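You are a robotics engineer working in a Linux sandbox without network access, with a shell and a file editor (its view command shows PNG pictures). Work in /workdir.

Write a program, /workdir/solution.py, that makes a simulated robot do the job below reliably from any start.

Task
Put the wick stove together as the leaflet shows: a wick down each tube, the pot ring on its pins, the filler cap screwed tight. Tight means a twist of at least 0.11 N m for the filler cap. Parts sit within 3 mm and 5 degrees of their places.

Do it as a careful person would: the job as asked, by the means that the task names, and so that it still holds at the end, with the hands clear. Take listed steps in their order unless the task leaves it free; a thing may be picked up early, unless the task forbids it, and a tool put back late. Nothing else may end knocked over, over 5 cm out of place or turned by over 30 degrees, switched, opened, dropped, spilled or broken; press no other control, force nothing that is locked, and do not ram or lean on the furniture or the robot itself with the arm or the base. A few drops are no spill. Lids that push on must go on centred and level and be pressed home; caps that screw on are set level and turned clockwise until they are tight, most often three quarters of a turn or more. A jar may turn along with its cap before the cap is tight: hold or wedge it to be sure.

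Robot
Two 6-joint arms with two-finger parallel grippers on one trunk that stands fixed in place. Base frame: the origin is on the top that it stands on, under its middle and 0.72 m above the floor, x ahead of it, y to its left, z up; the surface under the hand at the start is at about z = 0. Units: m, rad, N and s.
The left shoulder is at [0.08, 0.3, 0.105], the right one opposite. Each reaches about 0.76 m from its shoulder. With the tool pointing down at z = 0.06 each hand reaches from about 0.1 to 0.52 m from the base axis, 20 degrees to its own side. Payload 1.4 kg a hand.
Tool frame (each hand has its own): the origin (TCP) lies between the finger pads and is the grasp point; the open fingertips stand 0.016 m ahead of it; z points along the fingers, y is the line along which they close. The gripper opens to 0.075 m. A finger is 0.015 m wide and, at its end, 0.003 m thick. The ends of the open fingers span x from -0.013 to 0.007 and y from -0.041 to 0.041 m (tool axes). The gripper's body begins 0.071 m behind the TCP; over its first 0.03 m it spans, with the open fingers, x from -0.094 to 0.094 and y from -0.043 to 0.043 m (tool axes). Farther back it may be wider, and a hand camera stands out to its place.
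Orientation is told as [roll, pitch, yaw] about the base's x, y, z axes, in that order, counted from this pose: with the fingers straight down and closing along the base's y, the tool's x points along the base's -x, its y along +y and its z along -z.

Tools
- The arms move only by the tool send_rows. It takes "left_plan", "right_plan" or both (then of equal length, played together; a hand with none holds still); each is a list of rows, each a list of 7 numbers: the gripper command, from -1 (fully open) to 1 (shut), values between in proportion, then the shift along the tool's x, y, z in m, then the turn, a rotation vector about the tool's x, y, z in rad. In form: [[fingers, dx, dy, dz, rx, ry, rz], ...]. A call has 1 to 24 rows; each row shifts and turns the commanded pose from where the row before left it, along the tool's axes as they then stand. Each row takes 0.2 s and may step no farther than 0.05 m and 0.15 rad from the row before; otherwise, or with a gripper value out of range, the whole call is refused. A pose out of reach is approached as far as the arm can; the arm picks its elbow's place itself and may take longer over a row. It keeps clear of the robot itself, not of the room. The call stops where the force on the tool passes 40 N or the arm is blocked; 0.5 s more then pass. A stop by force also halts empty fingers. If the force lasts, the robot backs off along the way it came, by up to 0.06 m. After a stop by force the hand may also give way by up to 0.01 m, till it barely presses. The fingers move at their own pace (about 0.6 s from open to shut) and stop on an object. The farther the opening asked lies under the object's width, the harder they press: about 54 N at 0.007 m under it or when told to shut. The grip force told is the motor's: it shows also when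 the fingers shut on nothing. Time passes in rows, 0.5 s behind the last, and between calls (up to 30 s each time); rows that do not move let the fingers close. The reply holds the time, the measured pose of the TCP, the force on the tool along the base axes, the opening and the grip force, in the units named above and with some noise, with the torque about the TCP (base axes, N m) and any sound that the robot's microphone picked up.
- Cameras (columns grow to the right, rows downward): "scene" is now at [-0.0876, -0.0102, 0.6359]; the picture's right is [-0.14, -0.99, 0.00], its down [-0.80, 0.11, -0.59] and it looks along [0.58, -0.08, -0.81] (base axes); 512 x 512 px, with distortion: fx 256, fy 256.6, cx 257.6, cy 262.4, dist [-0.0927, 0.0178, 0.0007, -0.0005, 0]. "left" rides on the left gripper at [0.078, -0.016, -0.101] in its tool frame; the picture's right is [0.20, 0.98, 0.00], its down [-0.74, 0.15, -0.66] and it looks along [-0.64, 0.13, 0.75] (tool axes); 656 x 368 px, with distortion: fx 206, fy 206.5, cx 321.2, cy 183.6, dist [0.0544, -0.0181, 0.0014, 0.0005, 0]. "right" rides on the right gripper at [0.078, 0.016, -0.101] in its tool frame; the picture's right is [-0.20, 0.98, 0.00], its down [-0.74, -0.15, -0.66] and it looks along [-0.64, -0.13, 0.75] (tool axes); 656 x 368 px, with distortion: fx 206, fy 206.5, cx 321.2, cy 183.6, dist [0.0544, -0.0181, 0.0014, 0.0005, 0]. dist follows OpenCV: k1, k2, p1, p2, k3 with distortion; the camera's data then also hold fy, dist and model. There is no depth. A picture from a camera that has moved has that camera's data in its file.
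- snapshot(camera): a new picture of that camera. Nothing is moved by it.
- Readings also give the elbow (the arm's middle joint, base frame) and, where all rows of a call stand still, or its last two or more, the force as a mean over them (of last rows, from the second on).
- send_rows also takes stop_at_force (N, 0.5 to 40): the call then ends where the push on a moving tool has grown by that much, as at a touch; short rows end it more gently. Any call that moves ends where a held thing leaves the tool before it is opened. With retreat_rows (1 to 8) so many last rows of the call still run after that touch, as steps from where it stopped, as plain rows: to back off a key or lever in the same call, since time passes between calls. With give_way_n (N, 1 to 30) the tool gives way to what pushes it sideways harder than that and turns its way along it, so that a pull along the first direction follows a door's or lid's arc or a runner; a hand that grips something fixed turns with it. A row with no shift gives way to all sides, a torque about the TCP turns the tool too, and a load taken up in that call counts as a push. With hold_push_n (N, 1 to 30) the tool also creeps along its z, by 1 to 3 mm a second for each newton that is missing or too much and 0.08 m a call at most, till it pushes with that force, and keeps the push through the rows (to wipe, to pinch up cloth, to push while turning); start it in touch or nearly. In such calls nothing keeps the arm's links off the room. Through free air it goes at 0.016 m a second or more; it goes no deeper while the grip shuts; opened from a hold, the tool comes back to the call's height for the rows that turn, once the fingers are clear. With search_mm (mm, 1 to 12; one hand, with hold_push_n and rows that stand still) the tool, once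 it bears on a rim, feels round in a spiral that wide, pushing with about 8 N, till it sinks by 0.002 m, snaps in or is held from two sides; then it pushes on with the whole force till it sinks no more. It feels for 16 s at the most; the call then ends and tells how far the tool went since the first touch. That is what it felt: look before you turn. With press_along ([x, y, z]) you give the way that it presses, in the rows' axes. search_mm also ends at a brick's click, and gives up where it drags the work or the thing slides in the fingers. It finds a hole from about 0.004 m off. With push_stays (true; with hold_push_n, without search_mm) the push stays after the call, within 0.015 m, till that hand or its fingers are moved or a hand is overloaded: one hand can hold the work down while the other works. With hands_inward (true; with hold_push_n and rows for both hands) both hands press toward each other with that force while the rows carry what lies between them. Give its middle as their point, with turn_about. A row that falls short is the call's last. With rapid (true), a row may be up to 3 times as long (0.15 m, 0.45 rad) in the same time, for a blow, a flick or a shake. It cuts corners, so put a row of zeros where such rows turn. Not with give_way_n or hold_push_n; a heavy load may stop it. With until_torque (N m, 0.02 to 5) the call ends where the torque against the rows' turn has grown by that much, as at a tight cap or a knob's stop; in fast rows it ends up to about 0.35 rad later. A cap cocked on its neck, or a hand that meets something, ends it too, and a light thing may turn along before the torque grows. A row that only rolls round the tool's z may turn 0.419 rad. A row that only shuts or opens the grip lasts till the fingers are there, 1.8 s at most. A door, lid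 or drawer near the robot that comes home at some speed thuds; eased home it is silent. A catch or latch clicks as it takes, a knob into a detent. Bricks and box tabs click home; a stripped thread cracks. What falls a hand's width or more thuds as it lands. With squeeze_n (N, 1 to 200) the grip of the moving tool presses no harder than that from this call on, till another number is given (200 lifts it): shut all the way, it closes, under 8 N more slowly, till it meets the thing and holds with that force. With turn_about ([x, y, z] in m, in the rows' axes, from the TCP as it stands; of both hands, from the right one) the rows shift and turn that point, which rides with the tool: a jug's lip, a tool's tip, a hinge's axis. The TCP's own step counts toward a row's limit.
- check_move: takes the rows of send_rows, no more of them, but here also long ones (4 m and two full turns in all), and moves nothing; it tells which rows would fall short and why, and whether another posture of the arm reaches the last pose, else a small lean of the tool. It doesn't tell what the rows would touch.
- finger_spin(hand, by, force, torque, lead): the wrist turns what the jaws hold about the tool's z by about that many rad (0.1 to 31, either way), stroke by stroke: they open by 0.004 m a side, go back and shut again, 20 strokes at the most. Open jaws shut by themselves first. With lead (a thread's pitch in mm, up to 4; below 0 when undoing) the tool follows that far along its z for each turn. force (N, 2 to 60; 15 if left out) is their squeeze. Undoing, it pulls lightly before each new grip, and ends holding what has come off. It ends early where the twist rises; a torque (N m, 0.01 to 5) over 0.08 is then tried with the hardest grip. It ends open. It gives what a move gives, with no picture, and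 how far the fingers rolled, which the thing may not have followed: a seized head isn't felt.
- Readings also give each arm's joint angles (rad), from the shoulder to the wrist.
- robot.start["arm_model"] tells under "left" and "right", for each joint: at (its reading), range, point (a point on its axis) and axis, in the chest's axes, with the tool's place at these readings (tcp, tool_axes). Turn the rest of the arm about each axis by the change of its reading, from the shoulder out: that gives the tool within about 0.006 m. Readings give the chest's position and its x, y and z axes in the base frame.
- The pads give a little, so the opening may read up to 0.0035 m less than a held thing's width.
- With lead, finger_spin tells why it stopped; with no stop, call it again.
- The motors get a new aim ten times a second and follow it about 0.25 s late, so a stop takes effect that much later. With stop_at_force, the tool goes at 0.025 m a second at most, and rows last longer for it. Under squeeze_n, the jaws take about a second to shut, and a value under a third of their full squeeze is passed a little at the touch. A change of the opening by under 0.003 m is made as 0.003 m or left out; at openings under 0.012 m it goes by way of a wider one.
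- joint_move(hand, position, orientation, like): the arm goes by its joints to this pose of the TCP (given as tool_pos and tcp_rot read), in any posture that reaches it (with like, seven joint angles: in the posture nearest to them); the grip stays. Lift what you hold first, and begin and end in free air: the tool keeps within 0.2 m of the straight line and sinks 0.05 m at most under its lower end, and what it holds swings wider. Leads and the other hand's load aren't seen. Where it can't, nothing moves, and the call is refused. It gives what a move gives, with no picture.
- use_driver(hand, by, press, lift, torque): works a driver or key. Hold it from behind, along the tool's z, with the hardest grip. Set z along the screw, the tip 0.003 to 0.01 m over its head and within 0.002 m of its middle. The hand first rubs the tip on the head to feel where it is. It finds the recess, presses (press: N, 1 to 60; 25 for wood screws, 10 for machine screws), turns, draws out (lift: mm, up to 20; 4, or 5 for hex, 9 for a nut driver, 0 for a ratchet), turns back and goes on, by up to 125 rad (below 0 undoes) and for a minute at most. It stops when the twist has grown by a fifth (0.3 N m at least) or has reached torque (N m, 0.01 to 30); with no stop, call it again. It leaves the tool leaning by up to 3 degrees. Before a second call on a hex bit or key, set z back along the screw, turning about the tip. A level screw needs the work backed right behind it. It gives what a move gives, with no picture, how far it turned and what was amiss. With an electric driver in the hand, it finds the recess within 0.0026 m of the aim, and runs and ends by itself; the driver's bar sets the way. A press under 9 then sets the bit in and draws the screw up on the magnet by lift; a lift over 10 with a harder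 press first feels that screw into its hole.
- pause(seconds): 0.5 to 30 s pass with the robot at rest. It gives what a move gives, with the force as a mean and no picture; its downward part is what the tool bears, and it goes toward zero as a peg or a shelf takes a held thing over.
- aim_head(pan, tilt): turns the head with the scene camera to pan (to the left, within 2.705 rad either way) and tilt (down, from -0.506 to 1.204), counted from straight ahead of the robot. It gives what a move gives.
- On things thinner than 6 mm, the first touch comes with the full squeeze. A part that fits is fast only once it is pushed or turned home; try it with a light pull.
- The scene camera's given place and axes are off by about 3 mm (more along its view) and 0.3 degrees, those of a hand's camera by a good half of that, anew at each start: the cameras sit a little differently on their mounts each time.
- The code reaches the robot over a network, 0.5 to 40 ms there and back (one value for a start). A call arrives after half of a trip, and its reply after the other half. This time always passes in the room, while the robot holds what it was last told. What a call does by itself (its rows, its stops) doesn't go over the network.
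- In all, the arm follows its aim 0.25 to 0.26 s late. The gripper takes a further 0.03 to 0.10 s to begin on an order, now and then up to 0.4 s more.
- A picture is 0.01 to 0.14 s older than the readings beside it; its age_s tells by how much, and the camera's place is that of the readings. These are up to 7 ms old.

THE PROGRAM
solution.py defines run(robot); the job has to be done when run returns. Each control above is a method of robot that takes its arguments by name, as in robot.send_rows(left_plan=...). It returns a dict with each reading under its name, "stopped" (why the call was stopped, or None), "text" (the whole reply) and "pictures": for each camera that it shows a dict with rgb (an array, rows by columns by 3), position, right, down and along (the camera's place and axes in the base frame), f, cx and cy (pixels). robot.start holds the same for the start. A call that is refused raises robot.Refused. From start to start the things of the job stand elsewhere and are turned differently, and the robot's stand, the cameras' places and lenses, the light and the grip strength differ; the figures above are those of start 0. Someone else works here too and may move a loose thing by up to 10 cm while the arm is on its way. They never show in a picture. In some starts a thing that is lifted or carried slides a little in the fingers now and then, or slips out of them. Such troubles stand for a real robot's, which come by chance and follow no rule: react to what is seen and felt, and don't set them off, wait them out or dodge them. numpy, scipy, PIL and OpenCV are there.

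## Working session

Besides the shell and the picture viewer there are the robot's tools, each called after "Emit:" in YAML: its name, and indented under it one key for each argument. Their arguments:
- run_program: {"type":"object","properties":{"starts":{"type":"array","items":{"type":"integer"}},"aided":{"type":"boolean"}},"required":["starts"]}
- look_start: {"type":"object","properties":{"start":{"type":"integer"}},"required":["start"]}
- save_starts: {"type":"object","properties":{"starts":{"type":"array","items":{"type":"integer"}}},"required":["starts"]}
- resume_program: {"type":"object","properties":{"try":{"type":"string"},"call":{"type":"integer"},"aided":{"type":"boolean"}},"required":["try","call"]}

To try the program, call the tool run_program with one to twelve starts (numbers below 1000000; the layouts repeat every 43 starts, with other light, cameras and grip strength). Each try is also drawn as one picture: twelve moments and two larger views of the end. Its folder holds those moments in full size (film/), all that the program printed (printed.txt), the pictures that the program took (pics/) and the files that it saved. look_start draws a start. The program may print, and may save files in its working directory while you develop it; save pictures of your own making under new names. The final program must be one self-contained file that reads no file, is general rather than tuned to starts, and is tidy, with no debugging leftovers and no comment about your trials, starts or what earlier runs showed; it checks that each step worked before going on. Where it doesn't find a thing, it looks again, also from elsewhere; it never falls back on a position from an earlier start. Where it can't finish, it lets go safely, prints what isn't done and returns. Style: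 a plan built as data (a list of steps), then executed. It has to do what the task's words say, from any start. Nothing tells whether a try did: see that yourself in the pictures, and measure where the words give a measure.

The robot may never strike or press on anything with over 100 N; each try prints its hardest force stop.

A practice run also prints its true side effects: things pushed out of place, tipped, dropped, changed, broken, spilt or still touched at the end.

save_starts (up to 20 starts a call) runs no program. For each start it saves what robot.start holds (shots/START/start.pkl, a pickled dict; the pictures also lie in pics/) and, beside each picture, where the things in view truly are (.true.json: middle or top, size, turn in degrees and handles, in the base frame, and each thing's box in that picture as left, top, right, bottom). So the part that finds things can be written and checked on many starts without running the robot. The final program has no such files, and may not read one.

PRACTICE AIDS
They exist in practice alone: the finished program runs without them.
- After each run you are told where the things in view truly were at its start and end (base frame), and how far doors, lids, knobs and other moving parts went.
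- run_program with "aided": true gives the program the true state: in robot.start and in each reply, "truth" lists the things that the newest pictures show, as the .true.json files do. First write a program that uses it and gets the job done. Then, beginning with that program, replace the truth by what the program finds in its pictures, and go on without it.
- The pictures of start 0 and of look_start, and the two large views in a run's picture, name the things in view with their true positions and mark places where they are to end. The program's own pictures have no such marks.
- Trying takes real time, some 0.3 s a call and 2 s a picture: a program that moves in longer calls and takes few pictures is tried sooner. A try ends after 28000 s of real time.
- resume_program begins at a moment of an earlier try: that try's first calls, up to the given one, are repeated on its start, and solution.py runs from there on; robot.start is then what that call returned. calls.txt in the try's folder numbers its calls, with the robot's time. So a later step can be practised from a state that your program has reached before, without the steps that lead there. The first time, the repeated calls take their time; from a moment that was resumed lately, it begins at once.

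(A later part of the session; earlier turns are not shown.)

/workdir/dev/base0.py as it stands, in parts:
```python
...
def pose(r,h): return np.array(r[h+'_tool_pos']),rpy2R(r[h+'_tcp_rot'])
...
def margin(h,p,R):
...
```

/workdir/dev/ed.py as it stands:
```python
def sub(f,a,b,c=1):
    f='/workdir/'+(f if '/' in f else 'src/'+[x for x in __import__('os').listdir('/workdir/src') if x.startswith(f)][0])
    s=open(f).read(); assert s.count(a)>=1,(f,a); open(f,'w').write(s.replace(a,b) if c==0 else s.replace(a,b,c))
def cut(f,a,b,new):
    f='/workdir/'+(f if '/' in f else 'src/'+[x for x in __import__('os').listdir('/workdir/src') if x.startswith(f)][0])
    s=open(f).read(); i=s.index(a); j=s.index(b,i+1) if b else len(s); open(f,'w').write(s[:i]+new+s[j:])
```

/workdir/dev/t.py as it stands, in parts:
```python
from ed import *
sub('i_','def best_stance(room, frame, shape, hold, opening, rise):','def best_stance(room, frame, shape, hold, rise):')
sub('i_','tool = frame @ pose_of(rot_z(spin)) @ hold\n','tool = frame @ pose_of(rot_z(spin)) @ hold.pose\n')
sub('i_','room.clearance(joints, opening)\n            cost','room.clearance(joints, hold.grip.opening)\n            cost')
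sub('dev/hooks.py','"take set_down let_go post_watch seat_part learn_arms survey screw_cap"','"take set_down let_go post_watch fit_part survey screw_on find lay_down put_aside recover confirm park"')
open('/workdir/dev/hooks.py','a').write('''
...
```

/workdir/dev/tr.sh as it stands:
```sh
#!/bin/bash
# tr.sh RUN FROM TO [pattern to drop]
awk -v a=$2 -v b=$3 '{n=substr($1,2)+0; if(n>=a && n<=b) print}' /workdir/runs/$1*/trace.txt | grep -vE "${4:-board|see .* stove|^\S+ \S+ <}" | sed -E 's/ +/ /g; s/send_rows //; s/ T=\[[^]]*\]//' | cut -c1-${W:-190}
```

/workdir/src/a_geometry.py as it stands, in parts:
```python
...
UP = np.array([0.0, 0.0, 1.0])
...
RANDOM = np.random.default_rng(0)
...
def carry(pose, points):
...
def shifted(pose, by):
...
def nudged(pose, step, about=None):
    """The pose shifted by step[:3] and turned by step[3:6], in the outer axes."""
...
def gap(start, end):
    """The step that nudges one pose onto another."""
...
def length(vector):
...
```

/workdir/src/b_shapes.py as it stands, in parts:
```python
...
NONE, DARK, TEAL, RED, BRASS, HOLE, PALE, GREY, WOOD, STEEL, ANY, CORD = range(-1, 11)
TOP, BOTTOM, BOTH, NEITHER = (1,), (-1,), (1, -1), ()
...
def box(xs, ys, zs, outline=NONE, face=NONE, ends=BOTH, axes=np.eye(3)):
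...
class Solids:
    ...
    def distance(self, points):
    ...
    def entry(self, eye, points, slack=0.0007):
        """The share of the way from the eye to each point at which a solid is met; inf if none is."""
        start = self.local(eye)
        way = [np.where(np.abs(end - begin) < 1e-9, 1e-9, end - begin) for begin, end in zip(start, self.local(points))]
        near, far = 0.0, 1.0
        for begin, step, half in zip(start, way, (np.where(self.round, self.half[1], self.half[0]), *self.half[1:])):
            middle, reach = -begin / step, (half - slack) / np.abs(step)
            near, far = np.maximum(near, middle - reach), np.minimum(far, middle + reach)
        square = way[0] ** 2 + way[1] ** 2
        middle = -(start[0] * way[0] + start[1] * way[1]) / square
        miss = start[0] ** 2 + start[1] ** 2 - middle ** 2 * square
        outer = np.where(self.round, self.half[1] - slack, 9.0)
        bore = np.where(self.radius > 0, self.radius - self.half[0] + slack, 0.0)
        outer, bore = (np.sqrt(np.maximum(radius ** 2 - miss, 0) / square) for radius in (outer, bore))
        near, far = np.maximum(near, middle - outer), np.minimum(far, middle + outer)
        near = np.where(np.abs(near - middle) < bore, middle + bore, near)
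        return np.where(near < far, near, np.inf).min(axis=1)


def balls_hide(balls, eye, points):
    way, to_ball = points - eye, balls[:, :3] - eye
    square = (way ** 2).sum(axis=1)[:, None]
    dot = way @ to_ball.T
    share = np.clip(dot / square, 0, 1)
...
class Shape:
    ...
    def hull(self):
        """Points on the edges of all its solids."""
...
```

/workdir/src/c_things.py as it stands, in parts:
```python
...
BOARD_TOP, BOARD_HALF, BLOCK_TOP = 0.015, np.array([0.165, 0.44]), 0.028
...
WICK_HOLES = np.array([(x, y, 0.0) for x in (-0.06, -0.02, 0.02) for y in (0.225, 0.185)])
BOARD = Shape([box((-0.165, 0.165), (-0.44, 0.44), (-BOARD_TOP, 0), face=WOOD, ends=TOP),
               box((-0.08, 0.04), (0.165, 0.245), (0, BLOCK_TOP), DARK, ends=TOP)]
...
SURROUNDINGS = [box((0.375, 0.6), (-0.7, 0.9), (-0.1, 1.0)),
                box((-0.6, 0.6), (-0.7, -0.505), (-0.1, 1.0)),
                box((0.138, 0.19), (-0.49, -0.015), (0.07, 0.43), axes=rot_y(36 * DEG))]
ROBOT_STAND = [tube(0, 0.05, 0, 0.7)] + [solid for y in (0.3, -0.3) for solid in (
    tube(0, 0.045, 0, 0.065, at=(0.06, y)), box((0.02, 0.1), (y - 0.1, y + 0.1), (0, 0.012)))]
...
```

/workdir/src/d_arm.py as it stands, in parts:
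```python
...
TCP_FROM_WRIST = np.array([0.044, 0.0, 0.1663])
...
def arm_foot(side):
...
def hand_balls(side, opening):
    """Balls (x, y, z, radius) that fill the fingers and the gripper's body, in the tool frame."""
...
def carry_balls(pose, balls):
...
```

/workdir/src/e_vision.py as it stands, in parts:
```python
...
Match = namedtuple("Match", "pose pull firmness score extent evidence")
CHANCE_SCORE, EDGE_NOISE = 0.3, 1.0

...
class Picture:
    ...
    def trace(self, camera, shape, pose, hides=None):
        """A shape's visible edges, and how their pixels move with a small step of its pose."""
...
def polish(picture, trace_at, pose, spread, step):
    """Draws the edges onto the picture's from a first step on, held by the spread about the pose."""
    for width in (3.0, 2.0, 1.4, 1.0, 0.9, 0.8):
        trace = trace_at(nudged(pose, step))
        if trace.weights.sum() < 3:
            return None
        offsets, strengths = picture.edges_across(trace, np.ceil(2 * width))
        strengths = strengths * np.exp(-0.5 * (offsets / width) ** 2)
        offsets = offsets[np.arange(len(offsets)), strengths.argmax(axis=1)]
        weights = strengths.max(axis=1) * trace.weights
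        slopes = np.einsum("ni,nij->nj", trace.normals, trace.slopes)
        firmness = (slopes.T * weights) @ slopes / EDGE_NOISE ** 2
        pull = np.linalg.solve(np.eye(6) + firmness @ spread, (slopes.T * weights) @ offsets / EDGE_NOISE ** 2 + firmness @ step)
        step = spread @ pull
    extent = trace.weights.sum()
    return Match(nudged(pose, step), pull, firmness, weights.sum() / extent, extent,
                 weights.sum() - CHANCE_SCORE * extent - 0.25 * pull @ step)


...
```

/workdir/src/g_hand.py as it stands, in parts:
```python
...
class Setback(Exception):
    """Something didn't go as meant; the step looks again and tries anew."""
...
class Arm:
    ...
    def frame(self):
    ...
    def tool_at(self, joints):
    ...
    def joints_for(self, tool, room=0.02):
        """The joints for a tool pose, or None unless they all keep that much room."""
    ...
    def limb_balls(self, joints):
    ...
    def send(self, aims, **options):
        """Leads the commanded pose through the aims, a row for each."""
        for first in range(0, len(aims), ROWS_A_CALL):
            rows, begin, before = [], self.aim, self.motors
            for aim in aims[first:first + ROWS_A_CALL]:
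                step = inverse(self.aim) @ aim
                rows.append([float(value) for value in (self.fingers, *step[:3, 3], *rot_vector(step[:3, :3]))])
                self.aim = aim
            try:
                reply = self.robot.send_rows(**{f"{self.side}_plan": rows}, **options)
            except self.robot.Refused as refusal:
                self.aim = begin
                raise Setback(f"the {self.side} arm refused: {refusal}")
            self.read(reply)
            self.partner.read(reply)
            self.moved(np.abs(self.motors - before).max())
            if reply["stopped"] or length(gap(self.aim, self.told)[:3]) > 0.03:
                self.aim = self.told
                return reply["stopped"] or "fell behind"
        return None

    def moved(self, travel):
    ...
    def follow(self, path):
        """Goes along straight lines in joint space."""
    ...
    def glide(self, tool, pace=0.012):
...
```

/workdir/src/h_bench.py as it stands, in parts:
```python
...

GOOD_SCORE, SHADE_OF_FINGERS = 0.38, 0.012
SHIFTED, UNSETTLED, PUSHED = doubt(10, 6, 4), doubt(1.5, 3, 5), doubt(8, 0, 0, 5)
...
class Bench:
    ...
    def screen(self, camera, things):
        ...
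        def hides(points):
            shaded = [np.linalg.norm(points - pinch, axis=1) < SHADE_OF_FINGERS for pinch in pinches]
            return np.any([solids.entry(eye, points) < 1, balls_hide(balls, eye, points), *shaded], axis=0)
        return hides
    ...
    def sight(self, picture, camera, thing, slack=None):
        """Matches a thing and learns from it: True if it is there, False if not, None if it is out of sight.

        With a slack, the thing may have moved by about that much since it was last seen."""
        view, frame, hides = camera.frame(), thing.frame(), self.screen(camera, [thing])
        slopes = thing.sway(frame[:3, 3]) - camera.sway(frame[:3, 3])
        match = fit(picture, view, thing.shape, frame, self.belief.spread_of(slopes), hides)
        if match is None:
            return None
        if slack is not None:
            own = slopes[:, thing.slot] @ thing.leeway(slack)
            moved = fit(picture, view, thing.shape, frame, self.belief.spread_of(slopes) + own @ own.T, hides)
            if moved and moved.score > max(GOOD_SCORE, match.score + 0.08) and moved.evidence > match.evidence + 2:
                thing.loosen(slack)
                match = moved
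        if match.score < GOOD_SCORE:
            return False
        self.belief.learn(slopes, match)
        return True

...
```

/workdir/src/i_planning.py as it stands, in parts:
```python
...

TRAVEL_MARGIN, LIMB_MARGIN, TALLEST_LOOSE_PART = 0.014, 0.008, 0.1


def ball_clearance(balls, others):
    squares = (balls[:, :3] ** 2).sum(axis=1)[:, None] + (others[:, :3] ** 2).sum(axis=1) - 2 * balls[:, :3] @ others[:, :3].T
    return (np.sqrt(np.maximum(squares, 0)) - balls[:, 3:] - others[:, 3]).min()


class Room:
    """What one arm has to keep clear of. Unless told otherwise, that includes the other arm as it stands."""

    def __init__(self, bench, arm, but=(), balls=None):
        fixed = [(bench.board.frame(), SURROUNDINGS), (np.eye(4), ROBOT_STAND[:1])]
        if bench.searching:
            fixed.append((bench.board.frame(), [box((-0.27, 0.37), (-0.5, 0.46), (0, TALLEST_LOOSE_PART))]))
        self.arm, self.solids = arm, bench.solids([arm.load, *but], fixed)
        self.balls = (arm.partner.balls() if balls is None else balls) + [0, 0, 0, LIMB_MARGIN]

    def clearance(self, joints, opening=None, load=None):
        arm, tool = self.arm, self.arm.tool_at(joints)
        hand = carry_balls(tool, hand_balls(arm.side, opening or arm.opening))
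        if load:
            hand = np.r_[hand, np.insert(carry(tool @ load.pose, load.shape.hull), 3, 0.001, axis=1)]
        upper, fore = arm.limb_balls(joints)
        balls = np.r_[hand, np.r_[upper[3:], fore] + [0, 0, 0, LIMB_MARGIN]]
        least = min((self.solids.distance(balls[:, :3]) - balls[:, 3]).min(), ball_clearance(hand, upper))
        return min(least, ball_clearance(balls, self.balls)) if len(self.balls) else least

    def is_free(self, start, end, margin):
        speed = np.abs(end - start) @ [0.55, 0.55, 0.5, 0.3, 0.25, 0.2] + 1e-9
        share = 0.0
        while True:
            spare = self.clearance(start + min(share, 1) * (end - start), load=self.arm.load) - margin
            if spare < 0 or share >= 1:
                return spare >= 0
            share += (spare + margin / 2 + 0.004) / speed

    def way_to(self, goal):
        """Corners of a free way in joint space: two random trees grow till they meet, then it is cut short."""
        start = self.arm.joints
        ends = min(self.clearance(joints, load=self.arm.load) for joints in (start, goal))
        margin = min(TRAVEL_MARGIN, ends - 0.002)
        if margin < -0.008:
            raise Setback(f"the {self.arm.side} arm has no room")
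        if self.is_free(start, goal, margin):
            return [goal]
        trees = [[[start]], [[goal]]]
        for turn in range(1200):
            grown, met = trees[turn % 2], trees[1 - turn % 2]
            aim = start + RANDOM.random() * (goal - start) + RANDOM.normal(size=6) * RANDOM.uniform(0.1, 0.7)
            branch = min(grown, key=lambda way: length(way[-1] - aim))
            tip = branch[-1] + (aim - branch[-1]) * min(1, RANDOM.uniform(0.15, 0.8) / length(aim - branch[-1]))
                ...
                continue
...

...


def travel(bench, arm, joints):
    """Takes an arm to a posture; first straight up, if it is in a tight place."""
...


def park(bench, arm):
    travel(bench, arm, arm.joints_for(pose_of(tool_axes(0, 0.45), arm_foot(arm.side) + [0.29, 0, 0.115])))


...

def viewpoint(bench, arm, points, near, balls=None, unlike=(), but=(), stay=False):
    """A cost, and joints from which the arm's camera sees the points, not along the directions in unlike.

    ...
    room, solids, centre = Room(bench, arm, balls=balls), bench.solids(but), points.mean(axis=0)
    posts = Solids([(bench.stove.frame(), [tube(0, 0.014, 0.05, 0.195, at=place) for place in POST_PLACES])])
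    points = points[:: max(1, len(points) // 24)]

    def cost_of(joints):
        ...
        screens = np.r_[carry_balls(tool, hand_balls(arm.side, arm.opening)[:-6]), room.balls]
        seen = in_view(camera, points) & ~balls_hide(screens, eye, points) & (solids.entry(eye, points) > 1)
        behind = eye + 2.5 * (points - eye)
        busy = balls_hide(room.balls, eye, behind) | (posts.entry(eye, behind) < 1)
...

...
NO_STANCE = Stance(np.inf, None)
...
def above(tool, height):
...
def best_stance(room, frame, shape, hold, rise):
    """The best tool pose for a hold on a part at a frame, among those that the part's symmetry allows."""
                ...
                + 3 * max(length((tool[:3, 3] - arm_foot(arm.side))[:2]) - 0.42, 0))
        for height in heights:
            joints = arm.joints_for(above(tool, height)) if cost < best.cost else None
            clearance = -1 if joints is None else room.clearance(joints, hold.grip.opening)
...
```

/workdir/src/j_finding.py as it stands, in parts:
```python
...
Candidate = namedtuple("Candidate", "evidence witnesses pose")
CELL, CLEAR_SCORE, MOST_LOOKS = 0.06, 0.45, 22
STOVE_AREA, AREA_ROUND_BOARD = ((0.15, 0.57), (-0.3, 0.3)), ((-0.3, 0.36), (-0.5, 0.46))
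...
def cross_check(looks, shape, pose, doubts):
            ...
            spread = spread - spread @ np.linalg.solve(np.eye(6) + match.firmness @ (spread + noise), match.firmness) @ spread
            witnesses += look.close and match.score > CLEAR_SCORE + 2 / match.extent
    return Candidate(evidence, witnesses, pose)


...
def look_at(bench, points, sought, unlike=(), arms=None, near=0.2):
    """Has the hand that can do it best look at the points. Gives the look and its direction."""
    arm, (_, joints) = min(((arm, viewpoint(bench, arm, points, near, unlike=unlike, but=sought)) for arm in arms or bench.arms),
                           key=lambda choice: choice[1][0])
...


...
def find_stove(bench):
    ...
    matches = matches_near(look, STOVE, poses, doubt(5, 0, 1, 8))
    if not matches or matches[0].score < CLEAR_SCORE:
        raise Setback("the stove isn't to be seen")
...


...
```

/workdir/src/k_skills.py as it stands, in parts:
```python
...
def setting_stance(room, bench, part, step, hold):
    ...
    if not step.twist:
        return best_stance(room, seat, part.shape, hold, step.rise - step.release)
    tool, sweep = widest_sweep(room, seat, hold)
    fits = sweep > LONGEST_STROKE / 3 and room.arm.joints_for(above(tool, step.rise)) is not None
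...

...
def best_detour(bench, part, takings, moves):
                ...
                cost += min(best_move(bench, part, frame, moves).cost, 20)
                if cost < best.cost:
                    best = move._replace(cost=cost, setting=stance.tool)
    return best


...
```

View /workdir/view/b.png

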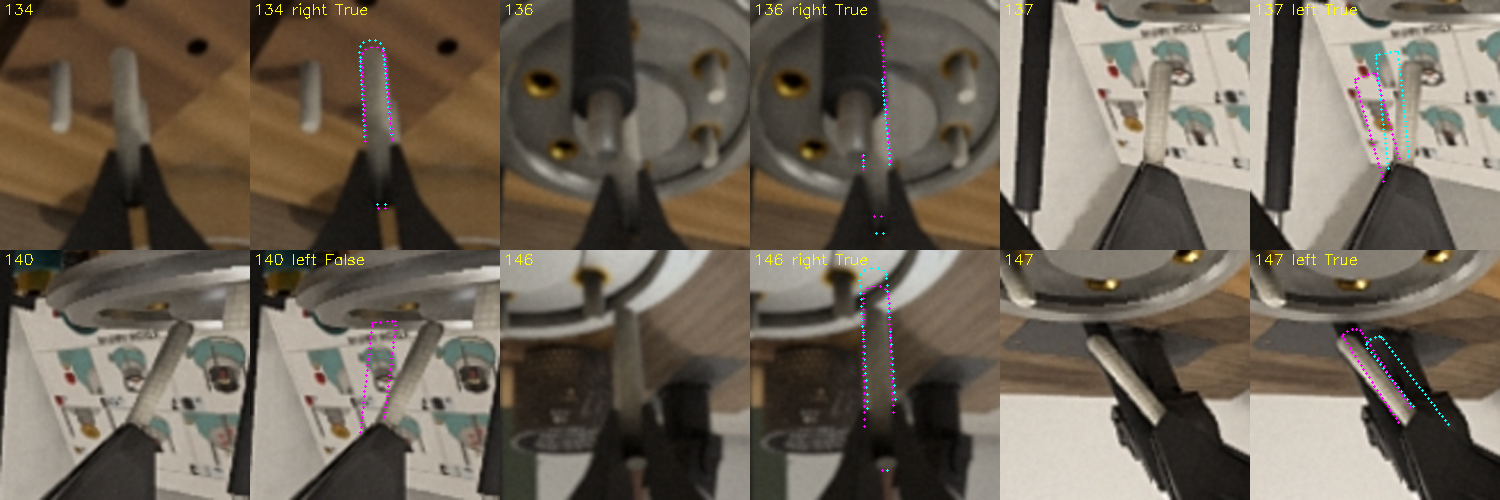

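View /workdir/view/a.png

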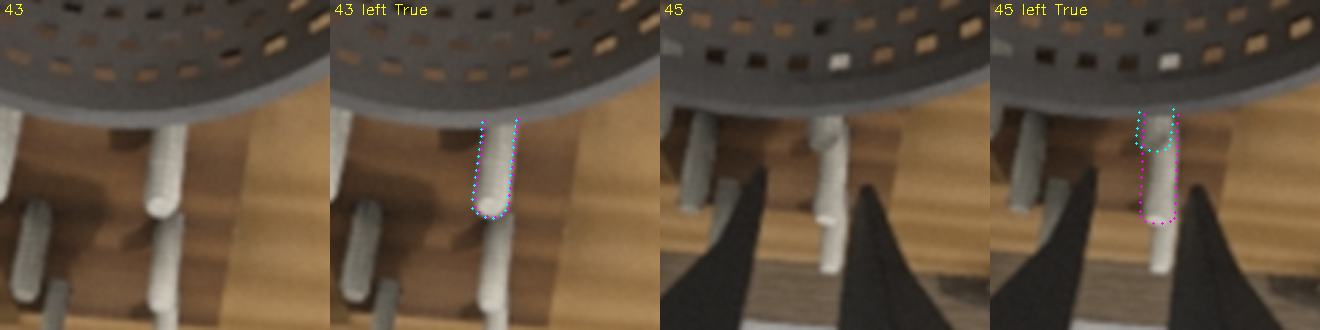

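```bash
cd /workdir; grep "candidate flame\|move flame" runs/022_start1/trace.txt | sed -E 's/ +/ /g' | head -12;  W=150 dev/tr.sh 022_start1 283 291 'board|^\S+ \S+ <' | head -30; echo =====; grep "candidate filler\|move filler" runs/022_start16/trace.txt | sed -E 's/ +/ /g' | tail -4;  awk '/move filler/,/setback: the right/' runs/022_start16/trace.txt | grep -E "see .* filler|until_torque|twist|off_seat" | sed -E 's/ +/ /g; s/send_rows //; s/\{.*\}//' | cut -c1-170 | head -70
```

```text
[24 t=52] candidate flame spreader: ev 43 wit 2 at [ 0.218 -0.235 0.017] tilt 176 looks 5
[286 t=434] candidate flame spreader: ev 0 wit 0 at [ 0.217 -0.236 0.017] tilt 176 looks 0
[288 t=440] candidate flame spreader: ev 34 wit 1 at [ 0.223 -0.236 0.016] tilt 177 looks 1
[290 t=445] candidate flame spreader: ev 50 wit 2 at [ 0.222 -0.235 0.017] tilt 177 looks 2
[291 t=445] candidate flame spreader: ev 0 wit 0 at [ 0.222 -0.235 0.017] tilt 177 looks 0
[293 t=450] candidate flame spreader: ev 26 wit 1 at [ 0.222 -0.235 0.018] tilt 177 looks 1
[295 t=455] candidate flame spreader: ev 54 wit 2 at [ 0.223 -0.234 0.018] tilt 179 looks 2
[296 t=455] candidate flame spreader: ev 0 wit 0 at [ 0.223 -0.234 0.018] tilt 179 looks 0
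[298 t=460] candidate flame spreader: ev 27 wit 1 at [ 0.223 -0.234 0.019] tilt 177 looks 1
[301 t=469] candidate flame spreader: ev 50 wit 2 at [ 0.223 -0.234 0.018] tilt 179 looks 2
[302 t=469] candidate flame spreader: ev 0 wit 0 at [ 0.223 -0.234 0.018] tilt 179 looks 0
[304 t=474] candidate flame spreader: ev 22 wit 1 at [ 0.223 -0.234 0.018] tilt 178 looks 1
[283 t=432] right rows=2 p=[0.3057 0.0814 0.186 ] F=[0.5, 0.8, 0.1] w=0.0748 g=0.0 
[284 t=434] right rows=6 p=[0.3064 0.0811 0.2341] F=[-0.3, -0.9, -1.4] w=0.0748 g=0.0 
[284 t=434] > confirm inner sleeve inner sleeve
[285 t=434] see left stove: True 0.59/204 0.59/205 moved 0.3mm 0.1deg
[285 t=434] see left inner sleeve: True 0.51/121 0.51/125 moved 1.3mm 0.2deg | err [0.9 0.6 0.3] tilt 0/0 z [0.105, 0.18]
[286 t=434] see right stove: True 0.73/145 0.73/145 moved 1.1mm 0.1deg
[286 t=434] see right inner sleeve: True 0.45/117 0.50/117 moved 0.4mm 0.4deg | err [0.8 0.9 0.3] tilt 0/0 z [0.105, 0.18]
[286 t=434] off_seat inner sleeve: side 1.0 up -0.6 tilt 0.3
[286 t=434] > fit_part flame spreader flame spreader
[286 t=434] > find 
[286 t=434] candidate flame spreader: ev 0 wit 0 at [ 0.217 -0.236 0.017] tilt 176 looks 0
[287 t=440] right rows=14 p=[ 0.2336 -0.0986 0.1693] F=[-1.2, 0.7, -0.4] w=0.0748 g=0.1 
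[288 t=440] see right stove: True 0.62/258 0.62/259 moved 3.0mm 0.4deg
[288 t=440] candidate flame spreader: ev 34 wit 1 at [ 0.223 -0.236 0.016] tilt 177 looks 1
[289 t=445] right rows=12 p=[ 0.3703 -0.2508 0.1691] F=[-1.2, 0.8, -0.6] w=0.0748 g=0.1 
[290 t=445] see right stove: None moved 0.0mm 0.0deg
[290 t=445] candidate flame spreader: ev 50 wit 2 at [ 0.222 -0.235 0.017] tilt 177 looks 2
[290 t=445] off_seat flame spreader: side 330.6 up -146.2 tilt 176.7
[290 t=445] setback: no hand can take the flame spreader
[290 t=445] > recover 
[291 t=445] see scene stove: True 0.72/242 0.72/242 moved 0.2mm 0.0deg
[291 t=445] > fit_part flame spreader flame spreader
[291 t=445] > find 
[291 t=445] candidate flame spreader: ev 0 wit 0 at [ 0.222 -0.235 0.017] tilt 177 looks 0
[283 t=437] right rows=2 p=[ 0.3085 -0.0113 0.2122] F=[0.8, 0.7, 0.2] w=0.0339 g=0.1 
[284 t=439] right rows=6 p=[ 0.3096 -0.0105 0.2598] F=[-1.3, -0.6, -0.7] w=0.0339 g=0.1 
[284 t=439] > confirm flame spreader flame spreader
[285 t=439] see left stove: True 0.62/217 0.62/217 moved 0.3mm 0.0deg
[285 t=439] see left flame spreader: True 0.65/73 0.67/73 moved 1.9mm 1.5deg | err [-0.3 0.1 0.5] tilt 1/0 z [0.173, 0.198]
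[286 t=439] see right stove: True 0.82/189 0.82/189 moved 0.9mm 0.1deg
=====
[547 t=797] candidate filler cap: ev 0 wit 0 at [ 0.314 -0.146 0.082] tilt 0 looks 0
[549 t=800] candidate filler cap: ev 0 wit 0 at [ 0.314 -0.145 0.082] tilt 0 looks 0
[551 t=802] candidate filler cap: ev 0 wit 0 at [ 0.314 -0.145 0.082] tilt 0 looks 0
[553 t=805] candidate filler cap: ev 0 wit 0 at [ 0.314 -0.145 0.082] tilt 0 looks 0
[400 t=596] see right filler cap: True 0.85/45 0.86/45 moved 0.1mm 1.7deg | err [0.6 0.5 0.7] tilt 39/39 z [-0.001, 0.033]
[402 t=598] see right filler cap: True 0.87/49 0.88/48 moved 0.2mm 0.5deg | err [0.5 0.6 0.7] tilt 40/39 z [-0.001, 0.033]
[406 t=603] see right filler cap: True 0.88/38 0.89/38 moved 1.5mm 0.6deg | err [1.2 1.4 0.2] tilt 40/39 z [0.043, 0.077]
[408 t=608] see right filler cap: True 0.79/38 0.81/38 moved 0.3mm 0.6deg | err [-0.1 0.9 -0.6] tilt 1/1 z [0.109, 0.126]
[409 t=608] see left filler cap: None moved 0.0mm 0.0deg
[411 t=610] see right filler cap: True 0.93/38 0.94/38 moved 0.2mm 0.1deg | err [-0.4 1.3 -0. ] tilt 1/1 z [0.09, 0.108]
[412 t=610] see left filler cap: None moved 0.0mm 0.0deg
[414 t=611] see right filler cap: True 0.94/38 0.94/39 moved 0.1mm 0.0deg | err [-0.4 1.3 -0.4] tilt 1/1 z [0.085, 0.102]
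[415 t=611] see left filler cap: None moved 0.0mm 0.0deg
[415 t=611] off_seat filler cap: side 1.6 up 12.1 tilt 0.5
[420 t=616] see right filler cap: True 0.93/39 0.93/40 moved 0.1mm 0.0deg | err [-0.7 1.1 0.1] tilt 0/0 z [0.087, 0.104]
[421 t=616] see left filler cap: None moved 0.0mm 0.0deg
[421 t=616] off_seat filler cap: side 0.8 up 13.7 tilt 0.3
[421 t=616] off_seat filler cap: side 0.8 up 13.7 tilt 0.3
[422 t=617] off_seat filler cap: side 0.8 up 6.1 tilt 0.2
[422 t=617] off_seat filler cap: side 0.8 up 6.1 tilt 0.2
[424 t=621] right rows=10 p=[ 0.3149 -0.1422 0.1 ] F=[1.5, 0.6, 2.2] T=[-0.1, 0.06, 0.02] w=0.0297 g=30.2  
[426 t=624] off_seat filler cap: side 1.0 up 5.7 tilt 0.1
[427 t=624] see right filler cap: True 0.88/54 0.89/54 moved 0.3mm 0.5deg | err [-0. 0.4 -0.1] tilt 1/0 z [0.079, 0.096]
[433 t=634] right rows=10 p=[ 0.315 -0.1426 0.0992] F=[3.3, 2.0, 1.6] T=[-0.17, 0.07, 0.02] w=0.0297 g=52.4  
[435 t=637] off_seat filler cap: side 0.1 up 5.5 tilt 0.5
[436 t=637] see right filler cap: True 0.91/54 0.91/53 moved 0.4mm 0.2deg | err [-0.1 0.5 -0.3] tilt 0/0 z [0.078, 0.095]
[440 t=645] right rows=10 p=[ 0.3148 -0.1422 0.0992] F=[0.6, -0.5, 0.5] T=[-0.03, -0.04, -0.05] w=0.0297 g=52.1  
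[442 t=648] off_seat filler cap: side 0.1 up 5.2 tilt 0.2
[443 t=648] see right filler cap: True 0.89/54 0.90/54 moved 0.7mm 0.4deg | err [-0.2 0.5 -0.8] tilt 0/0 z [0.078, 0.095]
[447 t=656] right rows=10 p=[ 0.3158 -0.1422 0.0982] F=[2.1, 0.6, 3.2] T=[-0.05, -0.02, 0.02] w=0.0297 g=52.2  
[449 t=659] off_seat filler cap: side 0.2 up 4.8 tilt 0.4
[450 t=659] see right filler cap: True 0.89/54 0.90/54 moved 0.3mm 0.1deg | err [-0.1 0.4 -0. ] tilt 0/0 z [0.078, 0.095]
[454 t=666] right rows=10 p=[ 0.3144 -0.1411 0.0975] F=[0.3, -1.6, 0.9] T=[0.02, -0.01, 0.05] w=0.0297 g=52.2  
[456 t=669] off_seat filler cap: side 0.1 up 4.5 tilt 0.1
[457 t=669] see right filler cap: True 0.88/54 0.88/54 moved 0.3mm 0.2deg | err [-0.1 0.5 -0.2] tilt 0/0 z [0.078, 0.095]
[461 t=676] right rows=10 p=[ 0.3149 -0.142 0.0974] F=[1.2, 0.4, 2.8] T=[-0.07, 0.06, 0.03] w=0.0297 g=51.7  
[463 t=679] off_seat filler cap: side 0.1 up 4.4 tilt 0.2
[464 t=679] see right filler cap: True 0.92/54 0.93/54 moved 0.4mm 0.2deg | err [-0.1 0.4 -0.5] tilt 0/0 z [0.077, 0.094]
[469 t=688] right rows=10 p=[ 0.3151 -0.1422 0.0971] F=[0.1, 0.6, 2.1] T=[0.01, -0.08, 0.03] w=0.0294 g=52.0  
[471 t=691] off_seat filler cap: side 0.1 up 4.0 tilt 0.2
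[472 t=691] see right filler cap: True 0.90/54 0.91/54 moved 0.4mm 0.3deg | err [-0.1 0.4 -0.8] tilt 0/0 z [0.077, 0.094]
[477 t=700] right rows=10 p=[ 0.3146 -0.1419 0.0964] F=[1.0, 0.5, 1.6] T=[0.0, 0.06, 0.03] w=0.0294 g=52.0  
[479 t=702] off_seat filler cap: side 0.1 up 3.7 tilt 0.3
[480 t=702] see right filler cap: True 0.90/53 0.92/53 moved 0.7mm 0.5deg | err [-0.1 0.5 -0.4] tilt 0/0 z [0.077, 0.094]
[483 t=709] right rows=10 p=[ 0.315 -0.142 0.0957] F=[-0.2, 0.2, 1.2] T=[0.2, -0.05, -0.01] w=0.029 g=52.2  
[485 t=712] off_seat filler cap: side 0.1 up 3.1 tilt 0.5
[486 t=712] see right filler cap: True 0.87/54 0.88/54 moved 0.4mm 0.3deg | err [-0.1 0.5 -0.7] tilt 0/0 z [0.076, 0.093]
[490 t=719] right rows=10 p=[ 0.3147 -0.1406 0.0963] F=[5.7, 2.3, 4.6] T=[-0.17, 0.19, 0.06] w=0.029 g=52.5  
[492 t=722] off_seat filler cap: side 0.1 up 2.8 tilt 0.3
[493 t=722] see right filler cap: True 0.89/54 0.92/54 moved 0.2mm 0.5deg | err [-0. 0.4 -0.9] tilt 1/0 z [0.076, 0.093]
[497 t=730] right rows=10 p=[ 0.315 -0.142 0.0957] F=[2.1, 0.4, 2.4] T=[-0.02, 0.04, 0.01] w=0.029 g=52.2  
[499 t=733] off_seat filler cap: side 0.1 up 2.7 tilt 0.5
[500 t=733] see right filler cap: True 0.85/54 0.86/54 moved 0.5mm 0.3deg | err [ 0. 0.3 -0.3] tilt 0/0 z [0.076, 0.093]
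[504 t=740] right rows=10 p=[ 0.3154 -0.1421 0.0949] F=[1.9, -0.6, 2.6] T=[-0.04, 0.08, 0.06] w=0.029 g=51.6  
[506 t=743] off_seat filler cap: side 0.1 up 2.3 tilt 0.3
[507 t=743] see right filler cap: True 0.88/54 0.89/54 moved 0.2mm 0.3deg | err [-0.2 0.4 -0.3] tilt 0/0 z [0.076, 0.093]
[511 t=752] right rows=10 p=[ 0.3146 -0.142 0.0944] F=[0.9, 0.0, 1.6] T=[0.06, -0.09, 0.03] w=0.029 g=51.7  
[513 t=755] off_seat filler cap: side 0.1 up 2.2 tilt 0.3
[514 t=755] see right filler cap: True 0.87/54 0.87/54 moved 0.3mm 0.1deg | err [-0.1 0.4 -0.6] tilt 0/0 z [0.075, 0.092]
[519 t=763] right rows=10 p=[ 0.3152 -0.142 0.0962] F=[1.6, 1.2, 1.9] T=[0.03, 0.0, 0.04] w=0.029 g=51.1  
[521 t=766] off_seat filler cap: side 0.0 up 1.9 tilt 0.1
[522 t=766] see right filler cap: True 0.90/54 0.91/53 moved 0.3mm 0.4deg | err [-0.2 0.4 -0.8] tilt 0/0 z [0.075, 0.092]
[526 t=772] right rows=10 p=[ 0.3154 -0.142 0.0948] F=[1.4, -0.6, 3.3] T=[0.02, 0.08, 0.05] w=0.029 g=51.5  
[528 t=776] off_seat filler cap: side 0.1 up 1.8 tilt 0.4
[529 t=776] see right filler cap: True 0.87/54 0.90/54 moved 0.7mm 0.6deg | err [-0.1 0.5 -0.3] tilt 1/0 z [0.075, 0.092]
[534 t=783] right rows=10 p=[ 0.3152 -0.1422 0.0949] F=[1.5, 0.0, 3.2] T=[-0.16, 0.18, 0.08] w=0.029 g=52.3  
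[536 t=786] off_seat filler cap: side 0.2 up 1.2 tilt 0.6
[537 t=786] see right filler cap: True 0.86/54 0.86/53 moved 0.3mm 0.3deg | err [-0.2 0.5 -0.5] tilt 0/0 z [0.074, 0.091]
```

```bash
cd /workdir; sed -n 547,548p runs/021_start12/calls.txt; sed -n 358,361p runs/022_start0/calls.txt; W=260 dev/tr.sh 022_start0 356 364 'board|see .* stove|^\S+ \S+ <' | head -20; grep -h "out of reach" runs/02[12]*/trace.txt | sed -E 's/.*(row [0-9]+ \(row.*)/\1/' | sed -E 's/row [0-9]+//g' | cut -c1-70 | sort | uniq -c
```

```text
547 897.5 s send_rows
548 901.6 s send_rows
358 587.1 s send_rows
359 587.1 s snapshot
360 591.3 s send_rows
361 592.2 s send_rows
[356 t=579] candidate outer sleeve: ev 88 wit 1 at [0.235 0.23 0.056] tilt 0 looks 1
[357 t=586] right rows=24 p=[0.2545 0.1258 0.2096] F=[-1.1, -1.2, -0.1] w=0.0338 g=0.0 
[358 t=587] right rows=5 p=[0.1926 0.1747 0.1695] F=[1.1, 0.0, 1.0] w=0.0338 g=0.1 
[359 t=587] candidate outer sleeve: ev 132 wit 2 at [0.234 0.231 0.056] tilt 0 looks 2
[359 t=587] off_seat outer sleeve: side 310.7 up -90.3 tilt 0.1
[359 t=587] > post_watch outer sleeve outer sleeve 
[360 t=591] left rows=23 p=[0.218 0.2437 0.3587] F=[0.3, -0.6, -1.4] w=0.0182 g=0.1 ["left hand out of reach, approached as far as the arm can: row 8 (row 8: the arm can't take that pose from this posture; short by 0.008 m and 0.035 rad)"]
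[360 t=591] setback: the left arm stopped: fell behind
[360 t=591] > recover 
[361 t=592] left rows=2 p=[0.218 0.2435 0.3588] F=[0.5, 0.4, -1.4] w=0.0182 g=0.0 
[362 t=593] right rows=2 p=[0.1925 0.1747 0.1691] F=[-0.1, -0.2, 0.7] w=0.0338 g=0.1 
[363 t=593] > fit_part outer sleeve outer sleeve
[363 t=593] > find 
[363 t=593] candidate outer sleeve: ev 0 wit 0 at [0.235 0.231 0.056] tilt 0 looks 0
[364 t=596] right rows=6 p=[0.1983 0.2145 0.1731] F=[0.5, 0.9, -0.1] w=0.0338 g=0.1 
      1  (: the arm can't take that pose from this posture; short by 0.008 m a
      1  (: the arm would meet the other arm; short by 0.0 m and 0.07 rad)', '
      1  (: the arm would meet the other arm; short by 0.001 m and 0.052 rad)'
      5  (: the arm would meet the other arm; short by 0.001 m and 0.07 rad)',
      2  (: the arm would meet the other arm; short by 0.001 m and 0.07 rad)']
```

```bash
cd /workdir/dev; cat > e2.py <<'E'
from ed import *
# ---- board is solid right down
sub('c_','box((-0.165, 0.165), (-0.44, 0.44), (-BOARD_TOP, 0), face=WOOD, ends=TOP)','box((-0.165, 0.165), (-0.44, 0.44), (-0.08, 0), face=WOOD, ends=TOP)')
# ---- send
sub('g_','''            if reply["stopped"] or length(gap(self.aim, self.told)[:3]) > 0.03:
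                self.aim = self.told
                return reply["stopped"] or "fell behind"
''','''            if reply["stopped"]:
                self.aim = self.told
                return reply["stopped"]
            if "out of reach" in reply["text"] or length(gap(self.aim, self.told)[:3]) > 0.03:
                self.aim = self.told
                raise Setback(f"the {self.side} arm fell short")
''')
# ---- room
cut('i_','TRAVEL_MARGIN, LIMB_MARGIN','def ball_clearance','''TRAVEL_MARGIN, LOADED_MARGIN, LIMB_MARGIN = 0.014, 0.022, 0.008
OVER_LOOSE_PARTS, LEAST_REACH = 0.115, 0.05


''')
cut('i_','class Room:','def travel','''class Room:
    """What one arm has to keep clear of. Unless told otherwise, that includes the other arm as it stands."""

    def __init__(self, bench, arm, but=(), balls=None, extra=()):
        fixed = [(bench.board.frame(), SURROUNDINGS), (np.eye(4), ROBOT_STAND[:1]), *extra]
        self.arm, self.solids = arm, bench.solids([arm.load, *but], fixed)
        self.balls = (arm.partner.balls() if balls is None else balls) + [0, 0, 0, LIMB_MARGIN]
        self.floor = OVER_LOOSE_PARTS if bench.searching else -1.0

    def clearances(self, joints, opening=None, load=None):
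        """From the things, from those that aren't found yet, from the arm's own upper part, and from the other arm."""
        arm, tool = self.arm, self.arm.tool_at(joints)
        hand = carry_balls(tool, hand_balls(arm.side, opening or arm.opening))
        if load:
            hand = np.r_[hand, np.insert(carry(tool @ load.pose, load.shape.hull), 3, 0.001, axis=1)]
        upper, fore = arm.limb_balls(joints)
        balls = np.r_[hand, np.r_[upper[3:], fore] + [0, 0, 0, LIMB_MARGIN]]
        reach = length((carry(tool, -TCP_FROM_WRIST) - arm_foot(arm.side))[:2])
        return np.array([(self.solids.distance(balls[:, :3]) - balls[:, 3]).min(), (hand[:, 2] - hand[:, 3]).min() - self.floor,
                         min(ball_clearance(hand, upper), reach - LEAST_REACH), ball_clearance(balls, self.balls)])

    def clearance(self, joints, opening=None, load=None):
        return self.clearances(joints, opening, load).min()


class Route:
    """Ways in joint space that keep a margin. Where an end has less, the margin grows with the distance from it."""

    def __init__(self, room, goal, growth):
        self.room, self.arm, self.goal, self.growth = room, room.arm, goal, growth
        self.ends = [(self.arm.tool_at(joints), room.clearances(joints, load=self.arm.load) - 0.002)
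                     for joints in (self.arm.joints, goal)]

    def spare(self, joints):
        tool, margins = self.arm.tool_at(joints), LOADED_MARGIN if self.arm.load else TRAVEL_MARGIN
        for end, clearances in self.ends:
            away = length(end[:3, 3] - tool[:3, 3]) + 0.05 * length(end[:3, :3] - tool[:3, :3])
            margins = np.minimum(margins, clearances + self.growth * max(away - 0.05, 0))
        return (self.room.clearances(joints, load=self.arm.load) - margins).min()

    def is_free(self, start, end):
        speed = np.abs(end - start) @ [0.55, 0.55, 0.5, 0.3, 0.25, 0.2] + 1e-9
        share = 0.0
        while True:
            spare = self.spare(start + min(share, 1) * (end - start))
            if spare < 0 or share >= 1:
                return spare >= 0
            share += (spare + 0.009) / speed

    def corners(self):
        """Two random trees grow till they meet, and the way through them is cut short. None if they don't meet."""
        start, goal = self.arm.joints, self.goal
        if self.is_free(start, goal):
            return [goal]
        trees = [[[start]], [[goal]]]
        for turn in range(900):
            grown, met = trees[turn % 2], trees[1 - turn % 2]
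            aim = start + RANDOM.random() * (goal - start) + RANDOM.normal(size=6) * RANDOM.uniform(0.1, 0.7)
            branch = min(grown, key=lambda way: length(way[-1] - aim))
            tip = branch[-1] + (aim - branch[-1]) * min(1, RANDOM.uniform(0.15, 0.8) / length(aim - branch[-1]))
            if self.arm.room(tip) < 0.03 or not self.is_free(tip, branch[-1]):
                continue
            grown.append(branch + [tip])
            other = min(met, key=lambda way: length(way[-1] - tip))
            if self.is_free(tip, other[-1]):
                way = grown[-1] + other[::-1]
                return self.cut_short(way[::-1] if turn % 2 else way)
        return None

    def cut_short(self, way):
        for _ in range(2):
            way = [joints for pair in zip(way, way[1:]) for joints in np.linspace(*pair, 3, endpoint=False)] + way[-1:]
            short, at = way[:1], 0
            while at < len(way) - 1:
                at = next((to for to in range(len(way) - 1, at + 1, -1) if self.is_free(way[at], way[to])), at + 1)
                short.append(way[at])
            way = short[::-1]
        return way[1:]


''')
cut('i_','def travel','def park','''def lift_out(room):
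    """Takes a hand that is in a tight place straight up, as little as it needs."""
    arm = room.arm
    tools = [shifted(arm.tool, height * UP) for height in np.arange(0, 0.15, 0.015)]
    best, most = None, -np.inf
    for tool in tools:
        joints = arm.joints_for(tool, 0.0)
        things, unfound, _, partner = -np.ones(4) if joints is None else room.clearances(joints, load=arm.load)
        if min(things, partner) < min(most, 0) - 0.008:
            break
        if min(things, unfound + 0.02, partner, 0.004) > most + 0.001:
            best, most = tool, min(things, unfound + 0.02, partner, 0.004)
    if best is not None and best is not tools[0]:
        arm.glide(best, 0.02)


def travel(bench, arm, joints):
    room = Room(bench, arm)
    if joints is None or room.clearance(joints, load=arm.load) < -0.003:
        raise Setback(f"the {arm.side} arm has no place to go to")
    if length(joints - arm.joints) > 0.005:
        lift_out(room)
        corners = Route(room, joints, 0.25).corners() or Route(room, joints, 0.05).corners()
        if not corners:
            raise Setback(f"the {arm.side} arm has no free way")
        arm.follow(corners)


''')
sub('i_','''    return (np.sqrt(np.maximum(squares, 0)) - balls[:, 3:] - others[:, 3]).min()''','''    return (np.sqrt(np.maximum(squares, 0)) - balls[:, 3:] - others[:, 3]).min(initial=1.0)''')
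cut('i_','def viewpoint','    posts = Solids','''def viewpoint(bench, room, points, near, unlike=(), but=(), stay=False):
    """A cost, and joints from which an arm's camera sees the points, not along the directions in unlike."""
    arm, solids, centre = room.arm, bench.solids(but), points.mean(axis=0)
''')
sub('i_','''(solids.entry(eye, points) > 1)
''','''~solids.hide(eye, points, 0.005)
''')
sub('j_','viewpoint(bench, arm, points, near, unlike=unlike, but=sought)','viewpoint(bench, Room(bench, arm), points, near, unlike, sought)')
sub('b_','''        return np.where(near < far, near, np.inf).min(axis=1)
''','''        return np.where(near < far, near, np.inf).min(axis=1)

    def hide(self, eye, points, fringe):
        """Which points are out of an eye's sight, or within a fringe round the outline of something before them."""
        well_before = 1 - 8 * fringe / np.linalg.norm(points - eye, axis=1)
        return (self.entry(eye, points) < 1) | (self.entry(eye, points, -fringe) < well_before)
''')
sub('h_','solids.entry(eye, points) < 1, balls_hide','solids.hide(eye, points, 0.0015), balls_hide')
# ---- stance sees its part
sub('i_','''def best_stance(room, frame, shape, hold, rise):
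    """The best tool pose for a hold on a part at a frame, among those that the part's symmetry allows."""
    best, arm = NO_STANCE, room.arm
''','''def best_stance(room, frame, shape, hold, rise, lifted=0.0):
    """The best tool pose for a hold on a part at a frame, among those that the part's symmetry allows.

    The hand's camera should see the part on the way down, when it is still lifted that much."""
    best, arm = NO_STANCE, room.arm
    sights = carry(shifted(frame, lifted * UP), shape.hull[::1 + len(shape.hull) // 24])
''')
sub('i_','''        for height in heights:
            joints = arm.joints_for(above(tool, height)) if cost''','''        if cost < best.cost:
            cost += 1.5 * room.solids.hide(carry(above(tool, 0.7 * rise), arm.camera.pose[:3, 3]), sights, 0.003).mean()
        for height in heights:
            joints = arm.joints_for(above(tool, height)) if cost''')
sub('k_','step.rise - step.release)\n    tool, sweep','step.rise - step.release, step.entry)\n    tool, sweep')
# ---- sight
sub('e_','''    extent = trace.weights.sum()
    return Match(nudged(pose, step), pull, firmness, weights.sum() / extent, extent,
                 weights.sum() - CHANCE_SCORE * extent - 0.25 * pull @ step)
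''','''    extent, worth = trace.weights.sum(), weights.sum() - 0.4 * pull @ step
    return Match(nudged(pose, step), pull, firmness, worth / extent, extent, worth - CHANCE_SCORE * extent)


def is_clear(match):
    """Whether a match is too good for chance; the less outline shows, the better it has to lie."""
    return match is not None and match.score > CLEAR_SCORE + 3 / match.extent
''')
sub('e_','CHANCE_SCORE, EDGE_NOISE = 0.3, 1.0','CHANCE_SCORE, GOOD_SCORE, CLEAR_SCORE, EDGE_NOISE = 0.3, 0.38, 0.43, 1.0')
sub('h_','GOOD_SCORE, SHADE_OF_FINGERS = 0.38, 0.012','LEAST_EXTENT, SHADE_OF_FINGERS = 12, 0.012')
sub('j_','CELL, CLEAR_SCORE, MOST_LOOKS = 0.06, 0.45, 22','CELL, MOST_LOOKS = 0.06, 22')
sub('j_','look.close and match.score > CLEAR_SCORE + 2 / match.extent','look.close and is_clear(match)')
sub('j_','if not matches or matches[0].score < CLEAR_SCORE:','if not matches or not is_clear(matches[0]):')
sub('h_','        if match is None:\n            return None','        if match is None or match.extent < LEAST_EXTENT:\n            return None')
sub('h_','if moved and moved.score > max(GOOD_SCORE, match.score + 0.08) and','if is_clear(moved) and moved.score > match.score + 0.08 and')
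E
python3 e2.py; grep -n "def sight" -A22 ../src/h_bench.py | tail -24
```

```text
50-
51:    def sight(self, picture, camera, thing, slack=None):
52-        """Matches a thing and learns from it: True if it is there, False if not, None if it is out of sight.
53-
54-        With a slack, the thing may have moved by about that much since it was last seen."""
55-        view, frame, hides = camera.frame(), thing.frame(), self.screen(camera, [thing])
56-        slopes = thing.sway(frame[:3, 3]) - camera.sway(frame[:3, 3])
57-        match = fit(picture, view, thing.shape, frame, self.belief.spread_of(slopes), hides)
58-        if match is None or match.extent < LEAST_EXTENT:
59-            return None
60-        if slack is not None:
61-            own = slopes[:, thing.slot] @ thing.leeway(slack)
62-            moved = fit(picture, view, thing.shape, frame, self.belief.spread_of(slopes) + own @ own.T, hides)
63-            if is_clear(moved) and moved.score > match.score + 0.08 and moved.evidence > match.evidence + 2:
64-                thing.loosen(slack)
65-                match = moved
66-        if match.score < GOOD_SCORE:
67-            return False
68-        self.belief.learn(slopes, match)
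69-        return True
70-
71-    def look(self, camera):
72-        """Takes a picture and learns from the fingers, the stove and the board in it."""
73-        picture = self.shoot(camera)
```

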